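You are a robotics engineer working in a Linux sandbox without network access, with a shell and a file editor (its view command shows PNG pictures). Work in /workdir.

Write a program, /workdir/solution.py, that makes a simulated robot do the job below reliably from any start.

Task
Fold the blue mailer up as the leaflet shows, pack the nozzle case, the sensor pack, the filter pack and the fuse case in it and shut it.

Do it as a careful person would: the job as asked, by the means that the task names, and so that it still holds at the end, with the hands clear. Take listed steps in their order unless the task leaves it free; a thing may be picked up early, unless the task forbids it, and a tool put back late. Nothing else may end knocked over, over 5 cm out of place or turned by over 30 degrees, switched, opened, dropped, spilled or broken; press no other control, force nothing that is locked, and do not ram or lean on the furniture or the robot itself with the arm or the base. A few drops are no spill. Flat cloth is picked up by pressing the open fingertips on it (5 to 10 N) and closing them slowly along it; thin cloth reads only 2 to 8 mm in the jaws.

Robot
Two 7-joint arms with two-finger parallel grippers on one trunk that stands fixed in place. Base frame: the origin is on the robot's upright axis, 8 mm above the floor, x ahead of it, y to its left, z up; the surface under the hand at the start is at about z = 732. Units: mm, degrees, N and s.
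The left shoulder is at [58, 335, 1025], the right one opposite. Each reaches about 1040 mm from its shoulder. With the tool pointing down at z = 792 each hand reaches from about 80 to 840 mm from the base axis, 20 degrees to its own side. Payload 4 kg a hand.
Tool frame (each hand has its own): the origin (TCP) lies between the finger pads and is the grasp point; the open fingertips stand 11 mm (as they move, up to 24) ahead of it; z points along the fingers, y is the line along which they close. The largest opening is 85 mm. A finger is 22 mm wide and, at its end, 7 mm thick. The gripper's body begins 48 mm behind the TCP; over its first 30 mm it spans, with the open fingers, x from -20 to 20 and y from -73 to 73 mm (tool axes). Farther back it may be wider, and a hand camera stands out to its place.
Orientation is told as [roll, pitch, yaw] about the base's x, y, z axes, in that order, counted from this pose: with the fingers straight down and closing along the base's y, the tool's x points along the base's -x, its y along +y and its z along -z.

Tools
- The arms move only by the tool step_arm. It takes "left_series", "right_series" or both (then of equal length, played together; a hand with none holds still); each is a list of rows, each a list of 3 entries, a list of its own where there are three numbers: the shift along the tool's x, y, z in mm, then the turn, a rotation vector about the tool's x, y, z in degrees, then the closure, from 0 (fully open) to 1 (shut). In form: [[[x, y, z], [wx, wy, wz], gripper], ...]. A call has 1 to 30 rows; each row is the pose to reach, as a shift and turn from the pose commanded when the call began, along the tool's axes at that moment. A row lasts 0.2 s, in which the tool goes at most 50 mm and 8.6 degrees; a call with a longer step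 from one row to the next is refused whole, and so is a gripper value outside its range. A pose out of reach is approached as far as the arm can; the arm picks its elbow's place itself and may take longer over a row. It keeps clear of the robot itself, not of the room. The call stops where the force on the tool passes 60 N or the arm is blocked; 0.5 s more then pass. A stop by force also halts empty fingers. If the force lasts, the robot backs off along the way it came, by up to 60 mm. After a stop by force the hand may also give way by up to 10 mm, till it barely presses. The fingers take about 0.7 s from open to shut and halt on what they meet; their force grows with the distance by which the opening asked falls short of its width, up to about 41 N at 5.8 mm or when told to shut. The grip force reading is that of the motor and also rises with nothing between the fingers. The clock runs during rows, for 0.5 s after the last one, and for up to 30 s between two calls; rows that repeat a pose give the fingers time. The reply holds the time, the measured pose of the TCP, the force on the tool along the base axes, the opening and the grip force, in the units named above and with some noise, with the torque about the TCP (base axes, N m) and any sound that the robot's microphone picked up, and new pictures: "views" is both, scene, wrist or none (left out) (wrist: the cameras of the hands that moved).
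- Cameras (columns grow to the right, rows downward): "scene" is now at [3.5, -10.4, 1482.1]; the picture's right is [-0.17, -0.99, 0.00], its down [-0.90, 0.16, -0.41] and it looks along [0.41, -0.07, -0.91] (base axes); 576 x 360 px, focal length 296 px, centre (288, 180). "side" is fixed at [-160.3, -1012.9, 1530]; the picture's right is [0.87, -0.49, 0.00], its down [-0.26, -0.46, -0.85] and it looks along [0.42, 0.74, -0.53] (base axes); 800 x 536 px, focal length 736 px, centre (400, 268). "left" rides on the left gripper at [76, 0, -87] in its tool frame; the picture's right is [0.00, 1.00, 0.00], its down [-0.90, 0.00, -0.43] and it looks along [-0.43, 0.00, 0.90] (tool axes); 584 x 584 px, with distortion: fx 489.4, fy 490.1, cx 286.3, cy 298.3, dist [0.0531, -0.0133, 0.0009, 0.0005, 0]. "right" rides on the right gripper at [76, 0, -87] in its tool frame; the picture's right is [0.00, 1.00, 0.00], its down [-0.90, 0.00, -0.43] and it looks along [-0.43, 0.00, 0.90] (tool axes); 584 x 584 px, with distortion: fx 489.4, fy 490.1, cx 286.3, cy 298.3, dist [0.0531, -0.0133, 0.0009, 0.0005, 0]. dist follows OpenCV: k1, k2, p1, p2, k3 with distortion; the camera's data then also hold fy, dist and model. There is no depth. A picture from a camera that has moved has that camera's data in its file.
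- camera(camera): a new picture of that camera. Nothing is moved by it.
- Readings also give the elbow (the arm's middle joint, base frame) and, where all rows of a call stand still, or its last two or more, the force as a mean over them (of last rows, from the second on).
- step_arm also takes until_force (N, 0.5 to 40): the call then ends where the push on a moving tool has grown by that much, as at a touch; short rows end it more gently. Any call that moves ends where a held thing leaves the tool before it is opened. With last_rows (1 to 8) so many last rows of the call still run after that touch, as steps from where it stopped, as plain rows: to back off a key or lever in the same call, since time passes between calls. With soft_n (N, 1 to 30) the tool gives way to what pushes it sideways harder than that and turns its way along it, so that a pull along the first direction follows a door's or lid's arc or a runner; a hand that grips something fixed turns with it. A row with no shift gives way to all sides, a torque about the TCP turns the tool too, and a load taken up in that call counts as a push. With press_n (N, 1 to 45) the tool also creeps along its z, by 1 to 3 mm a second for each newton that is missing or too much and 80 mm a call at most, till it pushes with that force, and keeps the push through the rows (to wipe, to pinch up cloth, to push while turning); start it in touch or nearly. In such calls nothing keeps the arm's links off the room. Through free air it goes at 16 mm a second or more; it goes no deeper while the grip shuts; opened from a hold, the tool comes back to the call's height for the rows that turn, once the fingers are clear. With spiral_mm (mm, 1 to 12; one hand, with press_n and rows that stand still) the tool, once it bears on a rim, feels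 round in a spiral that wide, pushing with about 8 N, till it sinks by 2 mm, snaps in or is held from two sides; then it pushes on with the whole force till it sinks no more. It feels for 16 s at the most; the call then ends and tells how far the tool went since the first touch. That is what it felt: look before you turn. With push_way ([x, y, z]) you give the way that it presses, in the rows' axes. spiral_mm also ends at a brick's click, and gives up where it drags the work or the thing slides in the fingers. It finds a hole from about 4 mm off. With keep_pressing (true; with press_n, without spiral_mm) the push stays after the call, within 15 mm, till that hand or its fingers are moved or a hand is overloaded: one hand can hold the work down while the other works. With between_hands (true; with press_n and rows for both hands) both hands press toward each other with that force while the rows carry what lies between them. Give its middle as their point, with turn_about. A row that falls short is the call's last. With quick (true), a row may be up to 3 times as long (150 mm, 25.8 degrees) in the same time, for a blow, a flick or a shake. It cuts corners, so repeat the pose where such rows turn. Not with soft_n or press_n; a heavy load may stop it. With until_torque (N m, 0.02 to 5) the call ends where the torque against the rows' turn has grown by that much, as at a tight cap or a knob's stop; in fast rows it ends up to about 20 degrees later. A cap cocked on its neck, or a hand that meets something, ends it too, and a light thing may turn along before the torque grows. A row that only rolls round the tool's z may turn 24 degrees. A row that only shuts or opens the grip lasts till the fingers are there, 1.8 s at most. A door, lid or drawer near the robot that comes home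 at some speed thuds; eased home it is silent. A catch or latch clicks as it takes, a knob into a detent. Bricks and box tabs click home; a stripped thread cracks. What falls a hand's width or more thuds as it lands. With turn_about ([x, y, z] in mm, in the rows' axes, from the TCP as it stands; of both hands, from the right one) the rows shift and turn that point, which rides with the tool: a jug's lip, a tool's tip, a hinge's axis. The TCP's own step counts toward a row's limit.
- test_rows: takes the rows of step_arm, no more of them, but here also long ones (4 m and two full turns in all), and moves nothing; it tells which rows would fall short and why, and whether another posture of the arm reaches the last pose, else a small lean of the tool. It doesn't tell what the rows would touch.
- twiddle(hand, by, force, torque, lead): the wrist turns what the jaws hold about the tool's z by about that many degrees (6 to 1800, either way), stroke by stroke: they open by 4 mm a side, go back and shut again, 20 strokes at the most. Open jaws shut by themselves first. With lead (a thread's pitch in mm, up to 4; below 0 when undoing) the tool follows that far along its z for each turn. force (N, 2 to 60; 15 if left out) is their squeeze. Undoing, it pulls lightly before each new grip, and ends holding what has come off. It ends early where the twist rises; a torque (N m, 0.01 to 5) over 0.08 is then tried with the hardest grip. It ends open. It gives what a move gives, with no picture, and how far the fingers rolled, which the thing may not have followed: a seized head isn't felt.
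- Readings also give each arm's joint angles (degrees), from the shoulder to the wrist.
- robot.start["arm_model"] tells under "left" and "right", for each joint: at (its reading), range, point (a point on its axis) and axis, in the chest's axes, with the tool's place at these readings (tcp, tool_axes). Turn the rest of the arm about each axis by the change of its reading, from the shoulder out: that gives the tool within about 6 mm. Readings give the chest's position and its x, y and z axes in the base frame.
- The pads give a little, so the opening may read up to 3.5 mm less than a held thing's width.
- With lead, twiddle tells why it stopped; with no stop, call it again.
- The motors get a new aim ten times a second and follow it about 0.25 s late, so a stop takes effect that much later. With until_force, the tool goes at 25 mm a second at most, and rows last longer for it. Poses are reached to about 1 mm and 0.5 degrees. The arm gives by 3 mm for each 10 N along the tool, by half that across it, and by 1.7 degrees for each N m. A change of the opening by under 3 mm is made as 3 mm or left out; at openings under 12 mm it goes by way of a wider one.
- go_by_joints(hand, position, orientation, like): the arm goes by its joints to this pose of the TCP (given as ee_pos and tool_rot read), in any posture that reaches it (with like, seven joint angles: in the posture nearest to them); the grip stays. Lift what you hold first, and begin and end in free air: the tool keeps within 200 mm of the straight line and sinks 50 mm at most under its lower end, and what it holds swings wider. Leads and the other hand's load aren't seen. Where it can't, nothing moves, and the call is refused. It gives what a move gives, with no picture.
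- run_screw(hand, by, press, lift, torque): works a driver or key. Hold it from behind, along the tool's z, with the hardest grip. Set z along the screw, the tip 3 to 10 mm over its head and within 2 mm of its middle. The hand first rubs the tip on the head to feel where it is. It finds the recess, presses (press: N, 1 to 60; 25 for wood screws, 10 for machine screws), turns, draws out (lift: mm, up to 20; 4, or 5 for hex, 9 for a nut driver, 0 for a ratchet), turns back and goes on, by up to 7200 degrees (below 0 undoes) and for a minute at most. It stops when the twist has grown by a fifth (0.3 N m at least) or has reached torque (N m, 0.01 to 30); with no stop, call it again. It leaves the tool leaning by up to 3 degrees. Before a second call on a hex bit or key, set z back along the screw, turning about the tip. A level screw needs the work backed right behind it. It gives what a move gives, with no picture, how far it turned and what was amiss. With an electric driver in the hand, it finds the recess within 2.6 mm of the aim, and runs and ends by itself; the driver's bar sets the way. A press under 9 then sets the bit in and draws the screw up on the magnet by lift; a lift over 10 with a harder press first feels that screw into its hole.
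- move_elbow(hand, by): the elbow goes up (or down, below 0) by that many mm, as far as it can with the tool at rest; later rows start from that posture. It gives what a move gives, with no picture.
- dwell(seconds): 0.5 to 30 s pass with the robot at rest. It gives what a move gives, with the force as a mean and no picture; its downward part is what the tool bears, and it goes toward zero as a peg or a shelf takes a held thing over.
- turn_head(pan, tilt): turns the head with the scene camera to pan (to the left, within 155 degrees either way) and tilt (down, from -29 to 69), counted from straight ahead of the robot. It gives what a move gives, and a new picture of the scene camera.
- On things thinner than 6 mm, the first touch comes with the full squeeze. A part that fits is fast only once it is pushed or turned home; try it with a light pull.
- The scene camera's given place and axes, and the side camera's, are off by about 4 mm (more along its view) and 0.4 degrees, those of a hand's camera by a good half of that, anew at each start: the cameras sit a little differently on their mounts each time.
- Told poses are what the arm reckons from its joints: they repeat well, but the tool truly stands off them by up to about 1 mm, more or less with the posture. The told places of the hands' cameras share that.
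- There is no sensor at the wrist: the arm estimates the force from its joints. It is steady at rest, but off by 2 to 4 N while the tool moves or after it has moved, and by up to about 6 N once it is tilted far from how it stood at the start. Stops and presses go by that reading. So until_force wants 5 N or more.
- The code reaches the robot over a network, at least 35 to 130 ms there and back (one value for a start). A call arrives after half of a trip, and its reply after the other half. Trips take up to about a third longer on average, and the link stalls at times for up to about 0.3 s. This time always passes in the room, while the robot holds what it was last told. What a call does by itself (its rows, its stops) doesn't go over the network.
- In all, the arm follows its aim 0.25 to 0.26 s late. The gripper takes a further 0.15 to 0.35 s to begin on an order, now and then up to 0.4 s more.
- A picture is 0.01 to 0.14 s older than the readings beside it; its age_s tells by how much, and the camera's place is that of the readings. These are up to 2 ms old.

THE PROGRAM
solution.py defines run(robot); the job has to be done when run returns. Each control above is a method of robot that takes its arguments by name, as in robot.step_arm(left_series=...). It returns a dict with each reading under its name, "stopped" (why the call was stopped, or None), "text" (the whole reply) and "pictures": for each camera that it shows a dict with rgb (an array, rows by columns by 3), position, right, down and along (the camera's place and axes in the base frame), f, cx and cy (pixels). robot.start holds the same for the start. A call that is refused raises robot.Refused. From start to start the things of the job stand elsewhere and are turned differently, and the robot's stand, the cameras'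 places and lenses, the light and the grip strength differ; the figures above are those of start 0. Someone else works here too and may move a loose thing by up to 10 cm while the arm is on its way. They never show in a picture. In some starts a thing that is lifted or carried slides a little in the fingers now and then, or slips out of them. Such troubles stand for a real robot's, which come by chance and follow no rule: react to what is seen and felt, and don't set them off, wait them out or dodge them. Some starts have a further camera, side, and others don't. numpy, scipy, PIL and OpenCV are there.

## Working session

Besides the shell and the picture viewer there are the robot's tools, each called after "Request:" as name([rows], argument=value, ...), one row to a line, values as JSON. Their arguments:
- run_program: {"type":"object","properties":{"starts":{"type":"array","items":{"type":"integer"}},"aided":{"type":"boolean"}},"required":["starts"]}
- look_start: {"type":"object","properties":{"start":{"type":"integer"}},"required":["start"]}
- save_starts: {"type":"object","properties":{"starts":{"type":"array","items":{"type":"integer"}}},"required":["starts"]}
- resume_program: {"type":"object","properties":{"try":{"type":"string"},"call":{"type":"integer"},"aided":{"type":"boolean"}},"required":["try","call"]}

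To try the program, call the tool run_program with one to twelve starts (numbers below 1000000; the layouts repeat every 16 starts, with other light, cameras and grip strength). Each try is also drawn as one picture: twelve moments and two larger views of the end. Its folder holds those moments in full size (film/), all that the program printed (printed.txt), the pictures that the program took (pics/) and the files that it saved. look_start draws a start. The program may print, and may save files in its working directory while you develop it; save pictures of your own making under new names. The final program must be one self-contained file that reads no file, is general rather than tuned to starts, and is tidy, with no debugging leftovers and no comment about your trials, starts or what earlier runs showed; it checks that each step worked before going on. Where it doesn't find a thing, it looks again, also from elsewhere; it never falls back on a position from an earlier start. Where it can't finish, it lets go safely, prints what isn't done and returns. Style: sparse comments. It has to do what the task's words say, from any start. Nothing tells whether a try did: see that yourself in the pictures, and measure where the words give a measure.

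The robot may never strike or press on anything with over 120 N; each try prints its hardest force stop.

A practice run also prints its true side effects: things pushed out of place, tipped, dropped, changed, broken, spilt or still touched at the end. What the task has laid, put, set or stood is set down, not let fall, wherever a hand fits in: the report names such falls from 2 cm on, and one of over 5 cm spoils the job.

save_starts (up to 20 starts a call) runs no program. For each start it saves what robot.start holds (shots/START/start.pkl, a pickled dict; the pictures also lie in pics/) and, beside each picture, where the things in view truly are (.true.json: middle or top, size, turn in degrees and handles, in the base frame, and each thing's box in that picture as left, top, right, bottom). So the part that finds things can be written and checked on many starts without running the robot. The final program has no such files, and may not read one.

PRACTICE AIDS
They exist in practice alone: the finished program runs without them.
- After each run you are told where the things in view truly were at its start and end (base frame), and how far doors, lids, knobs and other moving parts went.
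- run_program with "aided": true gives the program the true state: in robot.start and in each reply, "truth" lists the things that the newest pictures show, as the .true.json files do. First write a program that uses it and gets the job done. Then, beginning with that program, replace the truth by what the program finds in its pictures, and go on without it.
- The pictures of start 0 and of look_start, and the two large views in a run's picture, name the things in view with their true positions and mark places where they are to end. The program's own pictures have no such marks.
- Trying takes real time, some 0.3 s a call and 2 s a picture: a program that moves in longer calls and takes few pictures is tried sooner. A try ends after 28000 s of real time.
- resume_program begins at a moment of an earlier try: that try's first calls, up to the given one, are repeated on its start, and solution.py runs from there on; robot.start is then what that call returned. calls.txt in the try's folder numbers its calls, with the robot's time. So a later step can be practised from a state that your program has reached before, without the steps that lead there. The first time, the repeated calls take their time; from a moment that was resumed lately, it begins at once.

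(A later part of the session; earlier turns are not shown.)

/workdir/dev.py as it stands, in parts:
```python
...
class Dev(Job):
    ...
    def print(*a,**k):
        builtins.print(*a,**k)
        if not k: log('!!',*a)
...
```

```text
truly, parts that move: blue mailer left front ear turns from 90 (shut) to 0 (open) degrees: -0 at the start, -19 to 158.5 on the way, 89.5 at the end; blue mailer left inner wall turns from 90 (shut) to 0 (open) degrees: 0 at the start, 0 to 102.3 on the way, 87.4 at the end; blue mailer left wall top turns from 90 (shut) to 0 (open) degrees: 0 at the start, 0 to 99.2 on the way, 91.9 at the end; blue mailer right inner wall turns from 90 (shut) to 0 (open) degrees: 0 at the start, 0 to 102.4 on the way, 86.5 at the end; blue mailer left outer wall turns from 90 (shut) to 0 (open) degrees: -0 at the start, -0 to 90.4 on the way, 89.5 at the end; blue mailer right wall top turns from 90 (shut) to 0 (open) degrees: 0 at the start, 0 to 98.3 on the way, 92.8 at the end; blue mailer right front ear turns from 90 (shut) to 0 (open) degrees: -0 at the start, -19 to 164.1 on the way, 89.5 at the end; blue mailer right outer wall turns from 90 (shut) to 0 (open) degrees: -0 at the start, -0 to 90.4 on the way, 89.5 at the end
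Setback: stopped in row 6 (left hand): the held thing left the tool; the commanded pose is now the measured one
The mailer is folded, packed and shut.

start 144: the program ran to its end; ended at 741 s after 480 calls; force stops 0; side effects: none; picture: runs/114_start144/film.png
truly, at the start (base frame, mm): blue mailer middle [467.0, 47.0, 733.0], turned 112.0 degrees; nozzle case middle [592.0, 216.0, 740.0], turned -11.0 degrees; blue mailer inside top [463.0, 45.0, 735.0], turned 112.0 degrees; sensor pack middle [393.0, 386.0, 740.0], turned 128.0 degrees; filter pack middle [273.0, -236.0, 740.0], turned 61.0 degrees; fuse case middle [281.0, -355.0, 740.0], turned 57.0 degrees; blue mailer left inner wall middle [540.0, -129.0, 733.0], turned to 0.0 degrees (shut 90.0, open 0.0); blue mailer left wall top middle [528.0, -100.0, 733.0], turned to 0.0 degrees (shut 90.0, open 0.0); blue mailer left outer wall middle [515.0, -70.0, 733.0], turned to -0.0 degrees (shut 90.0, open 0.0); blue mailer left back ear middle [435.0, -96.0, 733.0], turned to 0.0 degrees (shut 90.0, open 0.0); blue mailer left front ear middle [590.0, -32.0, 733.0], turned to -0.0 degrees (shut 90.0, open 0.0); blue mailer left lid wing middle [352.0, -117.0, 733.0], turned to 0.0 degrees (shut 90.0, open 0.0); blue mailer right inner wall middle [394.0, 223.0, 733.0], turned to 0.0 degrees (shut 90.0, open 0.0); blue mailer right front ear middle [499.0, 190.0, 733.0], turned to -0.0 degrees (shut 90.0, open 0.0); blue mailer right wall top middle [406.0, 194.0, 733.0], turned to 0.0 degrees (shut 90.0, open 0.0); blue mailer back wall middle [388.0, 15.0, 733.0], turned to -0.0 degrees (shut 90.0, open 0.0)
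truly, at the end (base frame, mm): blue mailer middle [448.0, -6.0, 733.0], turned -92.0 degrees; nozzle case middle [449.0, -64.0, 743.0], turned 178.0 degrees; blue mailer inside top [452.0, -6.0, 735.0], turned -92.0 degrees; sensor pack middle [452.0, 55.0, 743.0], turned 0.0 degrees; filter pack middle [474.0, -3.0, 743.0], turned -92.0 degrees; fuse case middle [432.0, -2.0, 743.0], turned -92.0 degrees; blue mailer left wall top middle [451.0, 89.0, 790.0], turned to 91.4 degrees (shut 90.0, open 0.0); blue mailer right wall top middle [446.0, -101.0, 790.0], turned to 92.6 degrees (shut 90.0, open 0.0); blue mailer left lid wing middle [452.0, 81.0, 767.0], turned to 90.1 degrees (shut 90.0, open 0.0); blue mailer right lid wing middle [446.0, -91.0, 767.0], turned to 96.1 degrees (shut 90.0, open 0.0); blue mailer right outer wall middle [445.0, -104.0, 762.0], turned to 89.5 degrees (shut 90.0, open 0.0); blue mailer left outer wall middle [451.0, 93.0, 762.0], turned to 89.5 degrees (shut 90.0, open 0.0); blue mailer left inner wall middle [451.0, 85.0, 762.0], turned to 87.9 degrees (shut 90.0, open 0.0); blue mailer right inner wall middle [446.0, -97.0, 762.0], turned to 86.7 degrees (shut 90.0, open 0.0); blue mailer left front ear middle [419.0, 90.0, 761.0], turned to 89.5 degrees (shut 90.0, open 0.0); blue mailer right front ear middle [414.0, -100.0, 761.0], turned to 89.5 degrees (shut 90.0, open 0.0)
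truly, parts that move: blue mailer left inner wall turns from 90 (shut) to 0 (open) degrees: 0 at the start, 0 to 110.2 on the way, 87.9 at the end; blue mailer left wall top turns from 90 (shut) to 0 (open) degrees: 0 at the start, 0 to 98.2 on the way, 91.4 at the end; blue mailer left outer wall turns from 90 (shut) to 0 (open) degrees: -0 at the start, -0 to 90.5 on the way, 89.5 at the end; blue mailer left back ear turns from 90 (shut) to 0 (open) degrees: 0 at the start, -72.9 to 158.5 on the way, 89.5 at the end; blue mailer left front ear turns from 90 (shut) to 0 (open) degrees: -0 at the start, -19.7 to 159.7 on the way, 89.5 at the end; blue mailer left lid wing turns from 90 (shut) to 0 (open) degrees: 0 at the start, 0 to 158.5 on the way, 90.1 at the end; blue mailer right inner wall turns from 90 (shut) to 0 (open) degrees: 0 at the start, 0 to 109.9 on the way, 86.7 at the end; blue mailer right front ear turns from 90 (shut) to 0 (open) degrees: -0 at the start, -19.7 to 161.8 on the way, 89.5 at the end
The mailer is folded, packed and shut.

start 146: the program ran to its end; ended at 758 s after 481 calls; force stops 0; side effects: none; picture: runs/114_start146/film.png
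truly, at the start (base frame, mm): blue mailer middle [360.0, 19.0, 739.0], turned -87.0 degrees; nozzle case middle [252.0, 238.0, 746.0], turned 106.0 degrees; blue mailer inside top [364.0, 19.0, 741.0], turned -87.0 degrees; sensor pack middle [412.0, 264.0, 746.0], turned -176.0 degrees; filter pack middle [374.0, -448.0, 746.0], turned 138.0 degrees; fuse case middle [667.0, -232.0, 746.0], turned -166.0 degrees; blue mailer left lid wing middle [523.0, 136.0, 739.0], turned to 0.0 degrees (shut 90.0, open 0.0); blue mailer left back ear middle [437.0, 143.0, 739.0], turned to 0.0 degrees (shut 90.0, open 0.0); blue mailer lid middle [528.0, 29.0, 739.0], turned to -0.0 degrees (shut 90.0, open 0.0); blue mailer tuck flap middle [608.0, 33.0, 739.0], turned to -0.0 degrees (shut 90.0, open 0.0); blue mailer back wall middle [445.0, 24.0, 739.0], turned to -0.0 degrees (shut 90.0, open 0.0); blue mailer left outer wall middle [353.0, 146.0, 739.0], turned to -0.0 degrees (shut 90.0, open 0.0); blue mailer left wall top middle [351.0, 177.0, 739.0], turned to 0.0 degrees (shut 90.0, open 0.0); blue mailer left inner wall middle [349.0, 209.0, 739.0], turned to 0.0 degrees (shut 90.0, open 0.0); blue mailer right inner wall middle [371.0, -171.0, 739.0], turned to 0.0 degrees (shut 90.0, open 0.0); blue mailer right wall top middle [369.0, -140.0, 739.0], turned to 0.0 degrees (shut 90.0, open 0.0)
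truly, at the end (base frame, mm): blue mailer middle [446.0, -1.0, 739.0], turned -90.0 degrees; nozzle case middle [449.0, -58.0, 749.0], turned 0.0 degrees; blue mailer inside top [450.0, -1.0, 741.0], turned -90.0 degrees; sensor pack middle [449.0, 61.0, 749.0], turned 1.0 degrees; filter pack middle [471.0, 4.0, 749.0], turned -90.0 degrees; fuse case middle [428.0, 3.0, 749.0], turned -90.0 degrees; blue mailer left wall top middle [446.0, 95.0, 796.0], turned to 91.9 degrees (shut 90.0, open 0.0); blue mailer right wall top middle [446.0, -96.0, 796.0], turned to 92.6 degrees (shut 90.0, open 0.0); blue mailer left lid wing middle [447.0, 85.0, 773.0], turned to 93.9 degrees (shut 90.0, open 0.0); blue mailer right lid wing middle [447.0, -86.0, 773.0], turned to 93.5 degrees (shut 90.0, open 0.0); blue mailer left outer wall middle [446.0, 98.0, 768.0], turned to 89.5 degrees (shut 90.0, open 0.0); blue mailer right outer wall middle [446.0, -99.0, 768.0], turned to 89.5 degrees (shut 90.0, open 0.0); blue mailer left inner wall middle [446.0, 91.0, 768.0], turned to 87.4 degrees (shut 90.0, open 0.0); blue mailer right inner wall middle [446.0, -92.0, 768.0], turned to 86.6 degrees (shut 90.0, open 0.0); blue mailer left front ear middle [414.0, 95.0, 767.0], turned to 89.5 degrees (shut 90.0, open 0.0); blue mailer right front ear middle [414.0, -96.0, 767.0], turned to 89.5 degrees (shut 90.0, open 0.0)
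truly, parts that move: blue mailer left lid wing turns from 90 (shut) to 0 (open) degrees: 0 at the start, 0 to 163.5 on the way, 93.9 at the end; blue mailer left back ear turns from 90 (shut) to 0 (open) degrees: 0 at the start, -50.3 to 159.6 on the way, 89.5 at the end; blue mailer lid turns from 90 (shut) to 0 (open) degrees: -0 at the start, -63.1 to 91.5 on the way, 91.5 at the end; blue mailer tuck flap turns from 90 (shut) to 0 (open) degrees: -0 at the start, -0 to 96.4 on the way, 88 at the end; blue mailer back wall turns from 90 (shut) to 0 (open) degrees: -0 at the start, -0 to 152.8 on the way, 90.9 at the end; blue mailer left outer wall turns from 90 (shut) to 0 (open) degrees: -0 at the start, -0 to 90.5 on the way, 89.5 at the end; blue mailer left wall top turns from 90 (shut) to 0 (open) degrees: 0 at the start, 0 to 99 on the way, 91.9 at the end; blue mailer left inner wall turns from 90 (shut) to 0 (open) degrees: 0 at the start, 0 to 110 on the way, 87.4 at the end
The mailer is folded, packed and shut.

start 151: the program ran to its end; ended at 714 s after 480 calls; force stops 0; side effects: none; picture: runs/114_start151/film.png
truly, at the start (base frame, mm): blue mailer middle [430.0, -36.0, 740.0], turned -120.0 degrees; nozzle case middle [390.0, 212.0, 746.0], turned 78.0 degrees; blue mailer inside top [434.0, -38.0, 741.0], turned -120.0 degrees; sensor pack middle [555.0, 188.0, 747.0], turned -166.0 degrees; filter pack middle [361.0, -426.0, 746.0], turned 179.0 degrees; fuse case middle [363.0, -313.0, 746.0], turned -44.0 degrees; blue mailer left inner wall middle [526.0, 128.0, 740.0], turned to 0.0 degrees (shut 90.0, open 0.0); blue mailer left wall top middle [510.0, 101.0, 740.0], turned to 0.0 degrees (shut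 90.0, open 0.0); blue mailer left outer wall middle [494.0, 74.0, 740.0], turned to -0.0 degrees (shut 90.0, open 0.0); blue mailer left back ear middle [563.0, 26.0, 740.0], turned to 0.0 degrees (shut 90.0, open 0.0); blue mailer left front ear middle [418.0, 110.0, 740.0], turned to -0.0 degrees (shut 90.0, open 0.0); blue mailer right lid wing middle [523.0, -214.0, 740.0], turned to 0.0 degrees (shut 90.0, open 0.0); blue mailer right back ear middle [443.0, -182.0, 740.0], turned to 0.0 degrees (shut 90.0, open 0.0); blue mailer left lid wing middle [631.0, -28.0, 740.0], turned to 0.0 degrees (shut 90.0, open 0.0); blue mailer back wall middle [504.0, -79.0, 740.0], turned to -0.0 degrees (shut 90.0, open 0.0); blue mailer front wall middle [357.0, 7.0, 740.0], turned to 0.0 degrees (shut 90.0, open 0.0)
truly, at the end (base frame, mm): blue mailer middle [442.0, -4.0, 740.0], turned -90.0 degrees; nozzle case middle [445.0, -63.0, 749.0], turned 0.0 degrees; blue mailer inside top [446.0, -4.0, 741.0], turned -90.0 degrees; sensor pack middle [444.0, 58.0, 750.0], turned 0.0 degrees; filter pack middle [469.0, -1.0, 749.0], turned -90.0 degrees; fuse case middle [425.0, 0.0, 749.0], turned 90.0 degrees; blue mailer left wall top middle [443.0, 91.0, 797.0], turned to 86.5 degrees (shut 90.0, open 0.0); blue mailer right wall top middle [442.0, -99.0, 796.0], turned to 93.6 degrees (shut 90.0, open 0.0); blue mailer left lid wing middle [443.0, 83.0, 773.0], turned to 91.2 degrees (shut 90.0, open 0.0); blue mailer left outer wall middle [443.0, 95.0, 768.0], turned to 89.5 degrees (shut 90.0, open 0.0); blue mailer right lid wing middle [442.0, -89.0, 773.0], turned to 94.8 degrees (shut 90.0, open 0.0); blue mailer right outer wall middle [442.0, -102.0, 768.0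], turned to 89.5 degrees (shut 90.0, open 0.0); blue mailer left inner wall middle [443.0, 88.0, 769.0], turned to 92.8 degrees (shut 90.0, open 0.0); blue mailer left front ear middle [411.0, 91.0, 767.0], turned to 89.5 degrees (shut 90.0, open 0.0); blue mailer right inner wall middle [442.0, -95.0, 768.0], turned to 85.6 degrees (shut 90.0, open 0.0); blue mailer right front ear middle [410.0, -99.0, 767.0], turned to 89.5 degrees (shut 90.0, open 0.0)
truly, parts that move: blue mailer left inner wall turns from 90 (shut) to 0 (open) degrees: 0 at the start, 0 to 106.1 on the way, 92.8 at the end; blue mailer left wall top turns from 90 (shut) to 0 (open) degrees: 0 at the start, 0 to 89.6 on the way, 86.5 at the end; blue mailer left outer wall turns from 90 (shut) to 0 (open) degrees: -0 at the start, -0 to 90.5 on the way, 89.5 at the end; blue mailer left back ear turns from 90 (shut) to 0 (open) degrees: 0 at the start, -63.3 to 160.3 on the way, 89.5 at the end; blue mailer left front ear turns from 90 (shut) to 0 (open) degrees: -0 at the start, -22.1 to 160.6 on the way, 89.5 at the end; blue mailer right lid wing turns from 90 (shut) to 0 (open) degrees: 0 at the start, 0 to 165.9 on the way, 94.8 at the end; blue mailer right back ear turns from 90 (shut) to 0 (open) degrees: 0 at the start, -63.3 to 158 on the way, 89.5 at the end; blue mailer left lid wing turns from 90 (shut) to 0 (open) degrees: 0 at the start, 0 to 159.4 on the way, 91.2 at the end
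The mailer is folded, packed and shut.

start 153: the program ran to its end; ended at 760 s after 478 calls; force stops 0; side effects: none; picture: runs/114_start153/film.png
truly, at the start (base frame, mm): blue mailer middle [543.0, 7.0, 732.0], turned -54.0 degrees; nozzle case middle [592.0, 297.0, 739.0], turned 178.0 degrees; blue mailer inside top [546.0, 10.0, 734.0], turned -54.0 degrees; sensor pack middle [718.0, 265.0, 739.0], turned 85.0 degrees; filter pack middle [754.0, -191.0, 739.0], turned 102.0 degrees; fuse case middle [621.0, -326.0, 739.0], turned -72.0 degrees; blue mailer left back ear middle [540.0, 154.0, 732.0], turned to 0.0 degrees (shut 90.0, open 0.0); blue mailer left inner wall middle [431.0, 161.0, 732.0], turned to 0.0 degrees (shut 90.0, open 0.0); blue mailer left wall top middle [449.0, 136.0, 732.0], turned to 0.0 degrees (shut 90.0, open 0.0); blue mailer left outer wall middle [468.0, 110.0, 732.0], turned to -0.0 degrees (shut 90.0, open 0.0); blue mailer left lid wing middle [616.0, 194.0, 732.0], turned to 0.0 degrees (shut 90.0, open 0.0); blue mailer front wall middle [475.0, -43.0, 732.0], turned to 0.0 degrees (shut 90.0, open 0.0); blue mailer right front ear middle [546.0, -139.0, 732.0], turned to -0.0 degrees (shut 90.0, open 0.0); blue mailer left front ear middle [405.0, 55.0, 732.0], turned to -0.0 degrees (shut 90.0, open 0.0); blue mailer back wall middle [612.0, 58.0, 732.0], turned to -0.0 degrees (shut 90.0, open 0.0); blue mailer lid middle [679.0, 107.0, 732.0], turned to -0.0 degrees (shut 90.0, open 0.0)
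truly, at the end (base frame, mm): blue mailer middle [475.0, -6.0, 732.0], turned -91.0 degrees; nozzle case middle [479.0, -65.0, 742.0], turned -1.0 degrees; blue mailer inside top [479.0, -6.0, 734.0], turned -91.0 degrees; sensor pack middle [478.0, 56.0, 742.0], turned 0.0 degrees; filter pack middle [499.0, -3.0, 742.0], turned -91.0 degrees; blue mailer left wall top middle [476.0, 89.0, 789.0], turned to 92.0 degrees (shut 90.0, open 0.0); blue mailer right wall top middle [473.0, -102.0, 789.0], turned to 92.9 degrees (shut 90.0, open 0.0); blue mailer right lid wing middle [474.0, -93.0, 766.0], turned to 90.0 degrees (shut 90.0, open 0.0); blue mailer left lid wing middle [476.0, 80.0, 766.0], turned to 93.1 degrees (shut 90.0, open 0.0); blue mailer left outer wall middle [476.0, 92.0, 761.0], turned to 89.5 degrees (shut 90.0, open 0.0); blue mailer right outer wall middle [473.0, -105.0, 761.0], turned to 89.5 degrees (shut 90.0, open 0.0); blue mailer left inner wall middle [476.0, 85.0, 761.0], turned to 87.2 degrees (shut 90.0, open 0.0); blue mailer right inner wall middle [473.0, -98.0, 761.0], turned to 86.3 degrees (shut 90.0, open 0.0); blue mailer left front ear middle [444.0, 89.0, 760.0], turned to 89.6 degrees (shut 90.0, open 0.0); blue mailer right front ear middle [441.0, -101.0, 760.0], turned to 89.5 degrees (shut 90.0, open 0.0); blue mailer right back ear middle [504.0, -102.0, 759.0], turned to 89.5 degrees (shut 90.0, open 0.0)
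truly, parts that move: blue mailer left back ear turns from 90 (shut) to 0 (open) degrees: 0 at the start, -32.8 to 160.3 on the way, 89.5 at the end; blue mailer left inner wall turns from 90 (shut) to 0 (open) degrees: 0 at the start, 0 to 101.5 on the way, 87.2 at the end; blue mailer left wall top turns from 90 (shut) to 0 (open) degrees: 0 at the start, 0 to 98.9 on the way, 92 at the end; blue mailer left outer wall turns from 90 (shut) to 0 (open) degrees: -0 at the start, -0 to 90.5 on the way, 89.5 at the end; blue mailer left lid wing turns from 90 (shut) to 0 (open) degrees: 0 at the start, 0 to 163.1 on the way, 93.1 at the end; blue mailer front wall turns from 90 (shut) to 0 (open) degrees: 0 at the start, 0 to 143.1 on the way, 89.4 at the end; blue mailer right front ear turns from 90 (shut) to 0 (open) degrees: -0 at the start, -18.8 to 161.6 on the way, 89.5 at the end; blue mailer left front ear turns from 90 (shut) to 0 (open) degrees: -0 at the start, -18.8 to 159.7 on the way, 89.6 at the end
The mailer is folded, packed and shut.

start 154: the program ran to its end; ended at 705 s after 447 calls; force stops 0; side effects: none; picture: runs/114_start154/film.png
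truly, at the start (base frame, mm): blue mailer middle [538.0, 18.0, 741.0], turned -175.0 degrees; nozzle case middle [432.0, 307.0, 748.0], turned 39.0 degrees; blue mailer inside top [538.0, 14.0, 743.0], turned -175.0 degrees; sensor pack middle [598.0, 303.0, 748.0], turned -131.0 degrees; filter pack middle [379.0, -230.0, 748.0], turned 130.0 degrees; fuse case middle [552.0, -352.0, 748.0], turned 171.0 degrees; blue mailer front wall middle [531.0, 102.0, 741.0], turned to 0.0 degrees (shut 90.0, open 0.0); blue mailer right front ear middle [412.0, 92.0, 741.0], turned to -0.0 degrees (shut 90.0, open 0.0); blue mailer left front ear middle [651.0, 111.0, 741.0], turned to -0.0 degrees (shut 90.0, open 0.0); blue mailer tuck flap middle [557.0, -229.0, 741.0], turned to -0.0 degrees (shut 90.0, open 0.0); blue mailer lid middle [551.0, -150.0, 741.0], turned to -0.0 degrees (shut 90.0, open 0.0); blue mailer right lid wing middle [444.0, -159.0, 741.0], turned to 0.0 degrees (shut 90.0, open 0.0); blue mailer right outer wall middle [411.0, 8.0, 741.0], turned to -0.0 degrees (shut 90.0, open 0.0); blue mailer back wall middle [545.0, -67.0, 741.0], turned to -0.0 degrees (shut 90.0, open 0.0); blue mailer right back ear middle [425.0, -75.0, 741.0], turned to 0.0 degrees (shut 90.0, open 0.0); blue mailer right wall top middle [379.0, 5.0, 741.0], turned to 0.0 degrees (shut 90.0, open 0.0)
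truly, at the end (base frame, mm): blue mailer middle [438.0, -7.0, 741.0], turned -91.0 degrees; nozzle case middle [440.0, -66.0, 751.0], turned 177.0 degrees; blue mailer inside top [442.0, -7.0, 743.0], turned -91.0 degrees; sensor pack middle [442.0, 54.0, 751.0], turned -179.0 degrees; filter pack middle [466.0, -3.0, 751.0], turned -91.0 degrees; fuse case middle [421.0, -3.0, 751.0], turned -91.0 degrees; blue mailer left wall top middle [440.0, 88.0, 798.0], turned to 91.0 degrees (shut 90.0, open 0.0); blue mailer right wall top middle [436.0, -102.0, 798.0], turned to 93.2 degrees (shut 90.0, open 0.0); blue mailer left lid wing middle [440.0, 80.0, 775.0], turned to 90.6 degrees (shut 90.0, open 0.0); blue mailer right lid wing middle [437.0, -95.0, 775.0], turned to 88.9 degrees (shut 90.0, open 0.0); blue mailer left outer wall middle [440.0, 91.0, 770.0], turned to 89.5 degrees (shut 90.0, open 0.0); blue mailer right outer wall middle [436.0, -106.0, 770.0], turned to 89.5 degrees (shut 90.0, open 0.0); blue mailer left inner wall middle [440.0, 84.0, 770.0], turned to 88.3 degrees (shut 90.0, open 0.0); blue mailer left front ear middle [408.0, 89.0, 769.0], turned to 89.5 degrees (shut 90.0, open 0.0); blue mailer right inner wall middle [436.0, -99.0, 770.0], turned to 86.1 degrees (shut 90.0, open 0.0); blue mailer right front ear middle [404.0, -102.0, 769.0], turned to 89.5 degrees (shut 90.0, open 0.0)
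truly, parts that move: blue mailer front wall turns from 90 (shut) to 0 (open) degrees: 0 at the start, 0 to 143.9 on the way, 89.3 at the end; blue mailer right front ear turns from 90 (shut) to 0 (open) degrees: -0 at the start, -21 to 162.3 on the way, 89.5 at the end; blue mailer left front ear turns from 90 (shut) to 0 (open) degrees: -0 at the start, -21 to 160.2 on the way, 89.5 at the end; blue mailer tuck flap turns from 90 (shut) to 0 (open) degrees: -0 at the start, -0 to 95.6 on the way, 88 at the end; blue mailer lid turns from 90 (shut) to 0 (open) degrees: -0 at the start, -67.4 to 91.5 on the way, 91.5 at the end; blue mailer right lid wing turns from 90 (shut) to 0 (open) degrees: 0 at the start, 0 to 155.6 on the way, 88.9 at the end; blue mailer right outer wall turns from 90 (shut) to 0 (open) degrees: -0 at the start, -0 to 90.5 on the way, 89.5 at the end; blue mailer back wall turns from 90 (shut) to 0 (open) degrees: -0 at the start, -0 to 156.4 on the way, 90.9 at the end
The mailer is folded, packed and shut.

start 159: the program ran to its end; ended at 735 s after 467 calls; force stops 0; side effects: none; picture: runs/114_start159/film.png
truly, at the start (base frame, mm): blue mailer middle [530.0, -27.0, 744.0], turned -130.0 degrees; nozzle case middle [427.0, 334.0, 750.0], turned -32.0 degrees; blue mailer inside top [533.0, -30.0, 745.0], turned -130.0 degrees; sensor pack middle [428.0, 240.0, 751.0], turned -134.0 degrees; filter pack middle [462.0, -331.0, 750.0], turned 120.0 degrees; fuse case middle [665.0, -325.0, 750.0], turned -69.0 degrees; blue mailer right back ear middle [516.0, -172.0, 744.0], turned to 0.0 degrees (shut 90.0, open 0.0); blue mailer right lid wing middle [589.0, -219.0, 744.0], turned to 0.0 degrees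 (shut 90.0, open 0.0); blue mailer right inner wall middle [406.0, -172.0, 744.0], turned to 0.0 degrees (shut 90.0, open 0.0); blue mailer right wall top middle [427.0, -148.0, 744.0], turned to 0.0 degrees (shut 90.0, open 0.0); blue mailer right outer wall middle [447.0, -124.0, 744.0], turned to -0.0 degrees (shut 90.0, open 0.0); blue mailer left front ear middle [544.0, 118.0, 744.0], turned to -0.0 degrees (shut 90.0, open 0.0); blue mailer front wall middle [465.0, 28.0, 744.0], turned to 0.0 degrees (shut 90.0, open 0.0); blue mailer back wall middle [594.0, -82.0, 744.0], turned to -0.0 degrees (shut 90.0, open 0.0); blue mailer lid middle [658.0, -136.0, 744.0], turned to -0.0 degrees (shut 90.0, open 0.0); blue mailer right front ear middle [388.0, -64.0, 744.0], turned to -0.0 degrees (shut 90.0, open 0.0)
truly, at the end (base frame, mm): blue mailer middle [462.0, -4.0, 744.0], turned -90.0 degrees; nozzle case middle [465.0, -62.0, 753.0], turned 180.0 degrees; blue mailer inside top [466.0, -4.0, 745.0], turned -90.0 degrees; sensor pack middle [466.0, 58.0, 754.0], turned -178.0 degrees; filter pack middle [488.0, 1.0, 753.0], turned -89.0 degrees; fuse case middle [446.0, 0.0, 753.0], turned 91.0 degrees; blue mailer right wall top middle [462.0, -100.0, 800.0], turned to 93.1 degrees (shut 90.0, open 0.0); blue mailer left wall top middle [461.0, 91.0, 800.0], turned to 92.9 degrees (shut 90.0, open 0.0); blue mailer left lid wing middle [462.0, 81.0, 777.0], turned to 94.4 degrees (shut 90.0, open 0.0); blue mailer right lid wing middle [463.0, -89.0, 778.0], turned to 96.1 degrees (shut 90.0, open 0.0); blue mailer right outer wall middle [462.0, -103.0, 772.0], turned to 89.5 degrees (shut 90.0, open 0.0); blue mailer left outer wall middle [461.0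, 94.0, 772.0], turned to 89.5 degrees (shut 90.0, open 0.0); blue mailer right inner wall middle [462.0, -96.0, 772.0], turned to 86.1 degrees (shut 90.0, open 0.0); blue mailer left inner wall middle [461.0, 87.0, 772.0], turned to 86.4 degrees (shut 90.0, open 0.0); blue mailer right front ear middle [430.0, -100.0, 771.0], turned to 89.5 degrees (shut 90.0, open 0.0); blue mailer left front ear middle [429.0, 91.0, 771.0], turned to 89.5 degrees (shut 90.0, open 0.0)
truly, parts that move: blue mailer right back ear turns from 90 (shut) to 0 (open) degrees: 0 at the start, -60.1 to 158.6 on the way, 89.5 at the end; blue mailer right lid wing turns from 90 (shut) to 0 (open) degrees: 0 at the start, 0 to 167.7 on the way, 96.1 at the end; blue mailer right inner wall turns from 90 (shut) to 0 (open) degrees: 0 at the start, 0 to 104 on the way, 86.1 at the end; blue mailer right wall top turns from 90 (shut) to 0 (open) degrees: 0 at the start, 0 to 99.1 on the way, 93.1 at the end; blue mailer right outer wall turns from 90 (shut) to 0 (open) degrees: -0 at the start, -0 to 90.4 on the way, 89.5 at the end; blue mailer left front ear turns from 90 (shut) to 0 (open) degrees: -0 at the start, -21.9 to 160.1 on the way, 89.5 at the end; blue mailer front wall turns from 90 (shut) to 0 (open) degrees: 0 at the start, 0 to 144.2 on the way, 89.4 at the end; blue mailer back wall turns from 90 (shut) to 0 (open) degrees: -0 at the start, -0 to 155.5 on the way, 90.9 at the end
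The mailer is folded, packed and shut.

start 245: the program ran to its end; ended at 735 s after 474 calls; force stops 0; side effects: none; picture: runs/114_start245/film.png
truly, at the start (base frame, mm): blue mailer middle [493.0, -25.0, 734.0], turned -164.0 degrees; nozzle case middle [458.0, 253.0, 741.0], turned -128.0 degrees; blue mailer inside top [494.0, -29.0, 736.0], turned -164.0 degrees; sensor pack middle [649.0, 223.0, 741.0], turned -52.0 degrees; filter pack middle [301.0, -286.0, 741.0], turned 159.0 degrees; fuse case middle [507.0, -384.0, 741.0], turned -22.0 degrees; blue mailer left front ear middle [586.0, 88.0, 734.0], turned to -0.0 degrees (shut 90.0, open 0.0); blue mailer front wall middle [470.0, 57.0, 734.0], turned to 0.0 degrees (shut 90.0, open 0.0); blue mailer left outer wall middle [615.0, 9.0, 734.0], turned to -0.0 degrees (shut 90.0, open 0.0); blue mailer left wall top middle [646.0, 18.0, 734.0], turned to 0.0 degrees (shut 90.0, open 0.0); blue mailer right lid wing middle [434.0, -217.0, 734.0], turned to 0.0 degrees (shut 90.0, open 0.0); blue mailer tuck flap middle [560.0, -264.0, 734.0], turned to -0.0 degrees (shut 90.0, open 0.0); blue mailer left inner wall middle [676.0, 26.0, 734.0], turned to 0.0 degrees (shut 90.0, open 0.0); blue mailer lid middle [538.0, -187.0, 734.0], turned to -0.0 degrees (shut 90.0, open 0.0); blue mailer right front ear middle [355.0, 23.0, 734.0], turned to -0.0 degrees (shut 90.0, open 0.0); blue mailer right back ear middle [400.0, -138.0, 734.0], turned to 0.0 degrees (shut 90.0, open 0.0)
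truly, at the end (base frame, mm): blue mailer middle [431.0, -10.0, 734.0], turned -92.0 degrees; nozzle case middle [430.0, -68.0, 744.0], turned 177.0 degrees; blue mailer inside top [435.0, -11.0, 736.0], turned -92.0 degrees; sensor pack middle [433.0, 51.0, 744.0], turned 180.0 degrees; filter pack middle [455.0, -8.0, 744.0], turned -92.0 degrees; fuse case middle [411.0, -6.0, 744.0], turned 88.0 degrees; blue mailer right wall top middle [427.0, -106.0, 791.0], turned to 92.7 degrees (shut 90.0, open 0.0); blue mailer left wall top middle [434.0, 85.0, 791.0], turned to 85.8 degrees (shut 90.0, open 0.0); blue mailer right lid wing middle [428.0, -95.0, 768.0], turned to 96.0 degrees (shut 90.0, open 0.0); blue mailer left lid wing middle [434.0, 76.0, 768.0], turned to 91.7 degrees (shut 90.0, open 0.0); blue mailer right outer wall middle [427.0, -109.0, 763.0], turned to 89.5 degrees (shut 90.0, open 0.0); blue mailer left outer wall middle [434.0, 88.0, 763.0], turned to 89.5 degrees (shut 90.0, open 0.0); blue mailer right inner wall middle [427.0, -102.0, 763.0], turned to 86.6 degrees (shut 90.0, open 0.0); blue mailer left inner wall middle [434.0, 81.0, 764.0], turned to 93.4 degrees (shut 90.0, open 0.0); blue mailer left front ear middle [402.0, 86.0, 762.0], turned to 89.6 degrees (shut 90.0, open 0.0); blue mailer right front ear middle [395.0, -104.0, 762.0], turned to 89.5 degrees (shut 90.0, open 0.0)
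truly, parts that move: blue mailer left front ear turns from 90 (shut) to 0 (open) degrees: -0 at the start, -21.6 to 162.2 on the way, 89.6 at the end; blue mailer front wall turns from 90 (shut) to 0 (open) degrees: 0 at the start, 0 to 144.1 on the way, 89.4 at the end; blue mailer left outer wall turns from 90 (shut) to 0 (open) degrees: -0 at the start, -0 to 90.5 on the way, 89.5 at the end; blue mailer left wall top turns from 90 (shut) to 0 (open) degrees: 0 at the start, 0 to 90.1 on the way, 85.8 at the end; blue mailer right lid wing turns from 90 (shut) to 0 (open) degrees: 0 at the start, 0 to 167.9 on the way, 96 at the end; blue mailer tuck flap turns from 90 (shut) to 0 (open) degrees: -0 at the start, -0 to 95.5 on the way, 88 at the end; blue mailer left inner wall turns from 90 (shut) to 0 (open) degrees: 0 at the start, 0 to 110.2 on the way, 93.4 at the end; blue mailer lid turns from 90 (shut) to 0 (open) degrees: -0 at the start, -70.4 to 91.5 on the way, 91.5 at the end
The mailer is folded, packed and shut.

start 160: the program ran to its end; ended at 777 s after 496 calls; force stops 0; side effects: none; picture: runs/114_start160/film.png
truly, at the start (base frame, mm): blue mailer middle [467.0, 47.0, 733.0], turned 112.0 degrees; nozzle case middle [592.0, 216.0, 740.0], turned -11.0 degrees; blue mailer inside top [463.0, 45.0, 735.0], turned 112.0 degrees; sensor pack middle [393.0, 386.0, 740.0], turned 128.0 degrees; filter pack middle [273.0, -236.0, 740.0], turned 61.0 degrees; fuse case middle [281.0, -355.0, 740.0], turned 57.0 degrees; blue mailer right front ear middle [499.0, 190.0, 733.0], turned to -0.0 degrees (shut 90.0, open 0.0); blue mailer right outer wall middle [418.0, 164.0, 733.0], turned to -0.0 degrees (shut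 90.0, open 0.0); blue mailer right wall top middle [406.0, 194.0, 733.0], turned to 0.0 degrees (shut 90.0, open 0.0); blue mailer right inner wall middle [394.0, 223.0, 733.0], turned to 0.0 degrees (shut 90.0, open 0.0); blue mailer front wall middle [545.0, 79.0, 733.0], turned to 0.0 degrees (shut 90.0, open 0.0); blue mailer left inner wall middle [540.0, -129.0, 733.0], turned to 0.0 degrees (shut 90.0, open 0.0); blue mailer left wall top middle [528.0, -100.0, 733.0], turned to 0.0 degrees (shut 90.0, open 0.0); blue mailer right back ear middle [344.0, 126.0, 733.0], turned to 0.0 degrees (shut 90.0, open 0.0); blue mailer left outer wall middle [515.0, -70.0, 733.0], turned to -0.0 degrees (shut 90.0, open 0.0); blue mailer left back ear middle [435.0, -96.0, 733.0], turned to 0.0 degrees (shut 90.0, open 0.0)
truly, at the end (base frame, mm): blue mailer middle [458.0, -14.0, 733.0], turned -89.0 degrees; nozzle case middle [461.0, -73.0, 743.0], turned -179.0 degrees; blue mailer inside top [462.0, -14.0, 735.0], turned -89.0 degrees; sensor pack middle [457.0, 48.0, 743.0], turned 2.0 degrees; filter pack middle [482.0, -10.0, 743.0], turned -89.0 degrees; fuse case middle [441.0, -11.0, 743.0], turned -88.0 degrees; blue mailer right wall top middle [460.0, -109.0, 790.0], turned to 92.7 degrees (shut 90.0, open 0.0); blue mailer left wall top middle [455.0, 81.0, 790.0], turned to 91.8 degrees (shut 90.0, open 0.0); blue mailer right lid wing middle [460.0, -99.0, 767.0], turned to 94.7 degrees (shut 90.0, open 0.0); blue mailer right outer wall middle [460.0, -113.0, 762.0], turned to 89.5 degrees (shut 90.0, open 0.0); blue mailer left lid wing middle [456.0, 72.0, 767.0], turned to 93.4 degrees (shut 90.0, open 0.0); blue mailer left outer wall middle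 [455.0, 84.0, 762.0], turned to 89.5 degrees (shut 90.0, open 0.0); blue mailer right inner wall middle [460.0, -106.0, 762.0], turned to 86.6 degrees (shut 90.0, open 0.0); blue mailer right front ear middle [428.0, -110.0, 761.0], turned to 89.5 degrees (shut 90.0, open 0.0); blue mailer left inner wall middle [456.0, 77.0, 762.0], turned to 87.5 degrees (shut 90.0, open 0.0); blue mailer left front ear middle [424.0, 80.0, 761.0], turned to 89.5 degrees (shut 90.0, open 0.0)
truly, parts that move: blue mailer right front ear turns from 90 (shut) to 0 (open) degrees: -0 at the start, -21.5 to 164 on the way, 89.5 at the end; blue mailer right outer wall turns from 90 (shut) to 0 (open) degrees: -0 at the start, -0 to 90.5 on the way, 89.5 at the end; blue mailer right wall top turns from 90 (shut) to 0 (open) degrees: 0 at the start, 0 to 99 on the way, 92.7 at the end; blue mailer right inner wall turns from 90 (shut) to 0 (open) degrees: 0 at the start, 0 to 104.5 on the way, 86.6 at the end; blue mailer front wall turns from 90 (shut) to 0 (open) degrees: 0 at the start, 0 to 144.1 on the way, 89.4 at the end; blue mailer left inner wall turns from 90 (shut) to 0 (open) degrees: 0 at the start, 0 to 110 on the way, 87.5 at the end; blue mailer left wall top turns from 90 (shut) to 0 (open) degrees: 0 at the start, 0 to 99.2 on the way, 91.8 at the end; blue mailer right back ear turns from 90 (shut) to 0 (open) degrees: 0 at the start, -56.6 to 157.8 on the way, 89.5 at the end
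Setback: stopped in row 8 (right hand): the held thing left the tool; the commanded pose is now the measured one
The mailer is folded, packed and shut.

start 167: the program ran to its end; ended at 707 s after 466 calls; force stops 0; side effects: none; picture: runs/114_start167/film.png
truly, at the start (base frame, mm): blue mailer middle [430.0, -36.0, 740.0], turned -120.0 degrees; nozzle case middle [390.0, 212.0, 746.0], turned 78.0 degrees; blue mailer inside top [434.0, -38.0, 741.0], turned -120.0 degrees; sensor pack middle [555.0, 188.0, 747.0], turned -166.0 degrees; filter pack middle [361.0, -426.0, 746.0], turned 179.0 degrees; fuse case middle [363.0, -313.0, 746.0], turned -44.0 degrees; blue mailer right lid wing middle [523.0, -214.0, 740.0], turned to 0.0 degrees (shut 90.0, open 0.0); blue mailer left inner wall middle [526.0, 128.0, 740.0], turned to 0.0 degrees (shut 90.0, open 0.0); blue mailer right back ear middle [443.0, -182.0, 740.0], turned to 0.0 degrees (shut 90.0, open 0.0); blue mailer left wall top middle [510.0, 101.0, 740.0], turned to 0.0 degrees (shut 90.0, open 0.0); blue mailer left outer wall middle [494.0, 74.0, 740.0], turned to -0.0 degrees (shut 90.0, open 0.0); blue mailer left front ear middle [418.0, 110.0, 740.0], turned to -0.0 degrees (shut 90.0, open 0.0); blue mailer lid middle [576.0, -121.0, 740.0], turned to -0.0 degrees (shut 90.0, open 0.0); blue mailer right wall top middle [351.0, -173.0, 740.0], turned to 0.0 degrees (shut 90.0, open 0.0); blue mailer right outer wall middle [367.0, -146.0, 740.0], turned to -0.0 degrees (shut 90.0, open 0.0); blue mailer right inner wall middle [335.0, -200.0, 740.0], turned to 0.0 degrees (shut 90.0, open 0.0)
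truly, at the end (base frame, mm): blue mailer middle [445.0, -22.0, 740.0], turned -95.0 degrees; nozzle case middle [356.0, 296.0, 746.0], turned 77.0 degrees; blue mailer inside top [449.0, -22.0, 741.0], turned -95.0 degrees; sensor pack middle [621.0, 281.0, 747.0], turned -166.0 degrees; filter pack middle [361.0, -426.0, 746.0], turned 179.0 degrees; fuse case middle [395.0, -328.0, 746.0], turned -44.0 degrees; blue mailer right lid wing middle [477.0, -111.0, 854.0], turned to 93.7 degrees (shut 90.0, open 0.0); blue mailer left lid wing middle [494.0, 64.0, 854.0], turned to 83.6 degrees (shut 90.0, open 0.0); blue mailer tuck flap middle [533.0, -30.0, 917.0], turned to -58.7 degrees (shut 90.0, open 0.0); blue mailer left wall top middle [454.0, 73.0, 796.0], turned to 92.6 degrees (shut 90.0, open 0.0); blue mailer right wall top middle [436.0, -116.0, 796.0], turned to 93.0 degrees (shut 90.0, open 0.0); blue mailer lid middle [506.0, -27.0, 851.0], turned to -4.1 degrees (shut 90.0, open 0.0); blue mailer left outer wall middle [455.0, 77.0, 768.0], turned to 89.5 degrees (shut 90.0, open 0.0); blue mailer left front ear middle [423.0, 76.0, 767.0], turned to 89.5 degrees (shut 90.0, open 0.0); blue mailer right outer wall middle [436.0, -120.0, 768.0], turned to 89.5 degrees (shut 90.0, open 0.0); blue mailer left inner wall middle [454.0, 69.0, 768.0], turned to 86.7 degrees (shut 90.0, open 0.0)
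truly, parts that move: blue mailer right lid wing turns from 90 (shut) to 0 (open) degrees: 0 at the start, 0 to 164.5 on the way, 93.7 at the end; blue mailer left inner wall turns from 90 (shut) to 0 (open) degrees: 0 at the start, 0 to 103.1 on the way, 86.7 at the end; blue mailer right back ear turns from 90 (shut) to 0 (open) degrees: 0 at the start, -41.6 to 159.8 on the way, 89.5 at the end; blue mailer left wall top turns from 90 (shut) to 0 (open) degrees: 0 at the start, 0 to 97.2 on the way, 92.6 at the end; blue mailer left outer wall turns from 90 (shut) to 0 (open) degrees: -0 at the start, -0 to 90.5 on the way, 89.5 at the end; blue mailer left front ear turns from 90 (shut) to 0 (open) degrees: -0 at the start, -22.2 to 160 on the way, 89.5 at the end; blue mailer lid turns from 90 (shut) to 0 (open) degrees: -0 at the start, -60.1 to 20.7 on the way, -4.1 at the end; blue mailer right wall top turns from 90 (shut) to 0 (open) degrees: 0 at the start, 0 to 98.9 on the way, 93 at the end
Not done: bend the flap, pack the nozzle case, pack the sensor pack, pack the filter pack, pack the fuse case, shut the lid
```

```bash
cd /workdir
python3 - <<'E'
import glob,json,cv2,numpy as np
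run='runs/114_start167'
calls=[l.split() for l in open(run+'/calls.txt')]
cams=[int(l[0]) for l in calls if l[3] in('camera','turn_head')]
fs=sorted(glob.glob(run+'/pics/*.png'),key=lambda f:int(f.split('/')[-1].split('_')[0]))
print(len(cams),len(fs),fs[:5]); m=dict(zip(cams,fs[-len(cams):]))
print(' '.join((l[0]+':' if int(l[0])%10==0 else '')+l[3][0] for l in calls[225:345]))
print({k:v.split('/')[-1] for k,v in m.items() if 255<k<330 and 'scene' in v})
E
```

```text
169 173 ['runs/114_start167/pics/000_scene.png', 'runs/114_start167/pics/000_left.png', 'runs/114_start167/pics/000_right.png', 'runs/114_start167/pics/000_side.png', 'runs/114_start167/pics/005_scene.png']
c s s s 230:s s s s s s s s s s 240:d s s s s s s d s s 250:s s c c c s s c s s 260:c c c s s s s s s s 270:s s s s s s d s s s 280:s s s d s s s s c c 290:c s s c s c c c s s 300:d s s s c c c s s c 310:s c c c s s d s s s 320:c c c s c c c c s s 330:s c c c s s d s s s 340:c c c s c c
{257: '288_scene.png', 260: '291_scene.png', 288: '321_scene.png', 293: '326_scene.png', 295: '328_scene.png', 304: '337_scene.png', 309: '342_scene.png', 311: '344_scene.png', 320: '353_scene.png', 324: '357_scene.png', 325: '358_scene.png'}
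```

```bash
cd /workdir && ls && ls runs | tail -30 && cmp solution.py keep/solution_113.py && echo same
```

```text
__pycache__
b.sh
c1.py
c2.py
cfg.json
cl2.py
clash.py
dbg.py
dev.py
drops.json
ds.py
e1.py
e10.py
e2.py
e3.py
e4.py
e5.py
e6.py
e7.py
e8.py
e9.py
ed.py
ev_lab.py
ev_scene.py
fold.py
keep
l2.sh
l3.sh
l4.sh
l5.sh
lg.sh
lib.py
lint.py
mk.sh
model.py
mont.py
o16.py
off.py
p1_arms.py
p2_model.py
p3_vision.py
p4_job.py
p5_sides.py
p6_lid.py
p7_packing.py
p9_run.py
pics
probe.py
r.py
r_lid.py
r_roll.py
runs
shots
sm.sh
solution.py
start0
t.py
t1.py
t2.py
t3.py
t5.py
t6.py
t7.py
tm.py
tm2.py
tm3.py
tm4.py
tr.py
tv.py
v
vis.py
107_start15
108_start15
109_start15
110_start15
111_start15
112_start15
113_start221
113_start236
113_start246
113_start261
113_start264
113_start273
113_start280
113_start291
113_start300
113_start308
113_start310
113_start317
114_start132
114_start144
114_start146
114_start151
114_start153
114_start154
114_start159
114_start160
114_start167
114_start222
114_start245
114_start315
same
```

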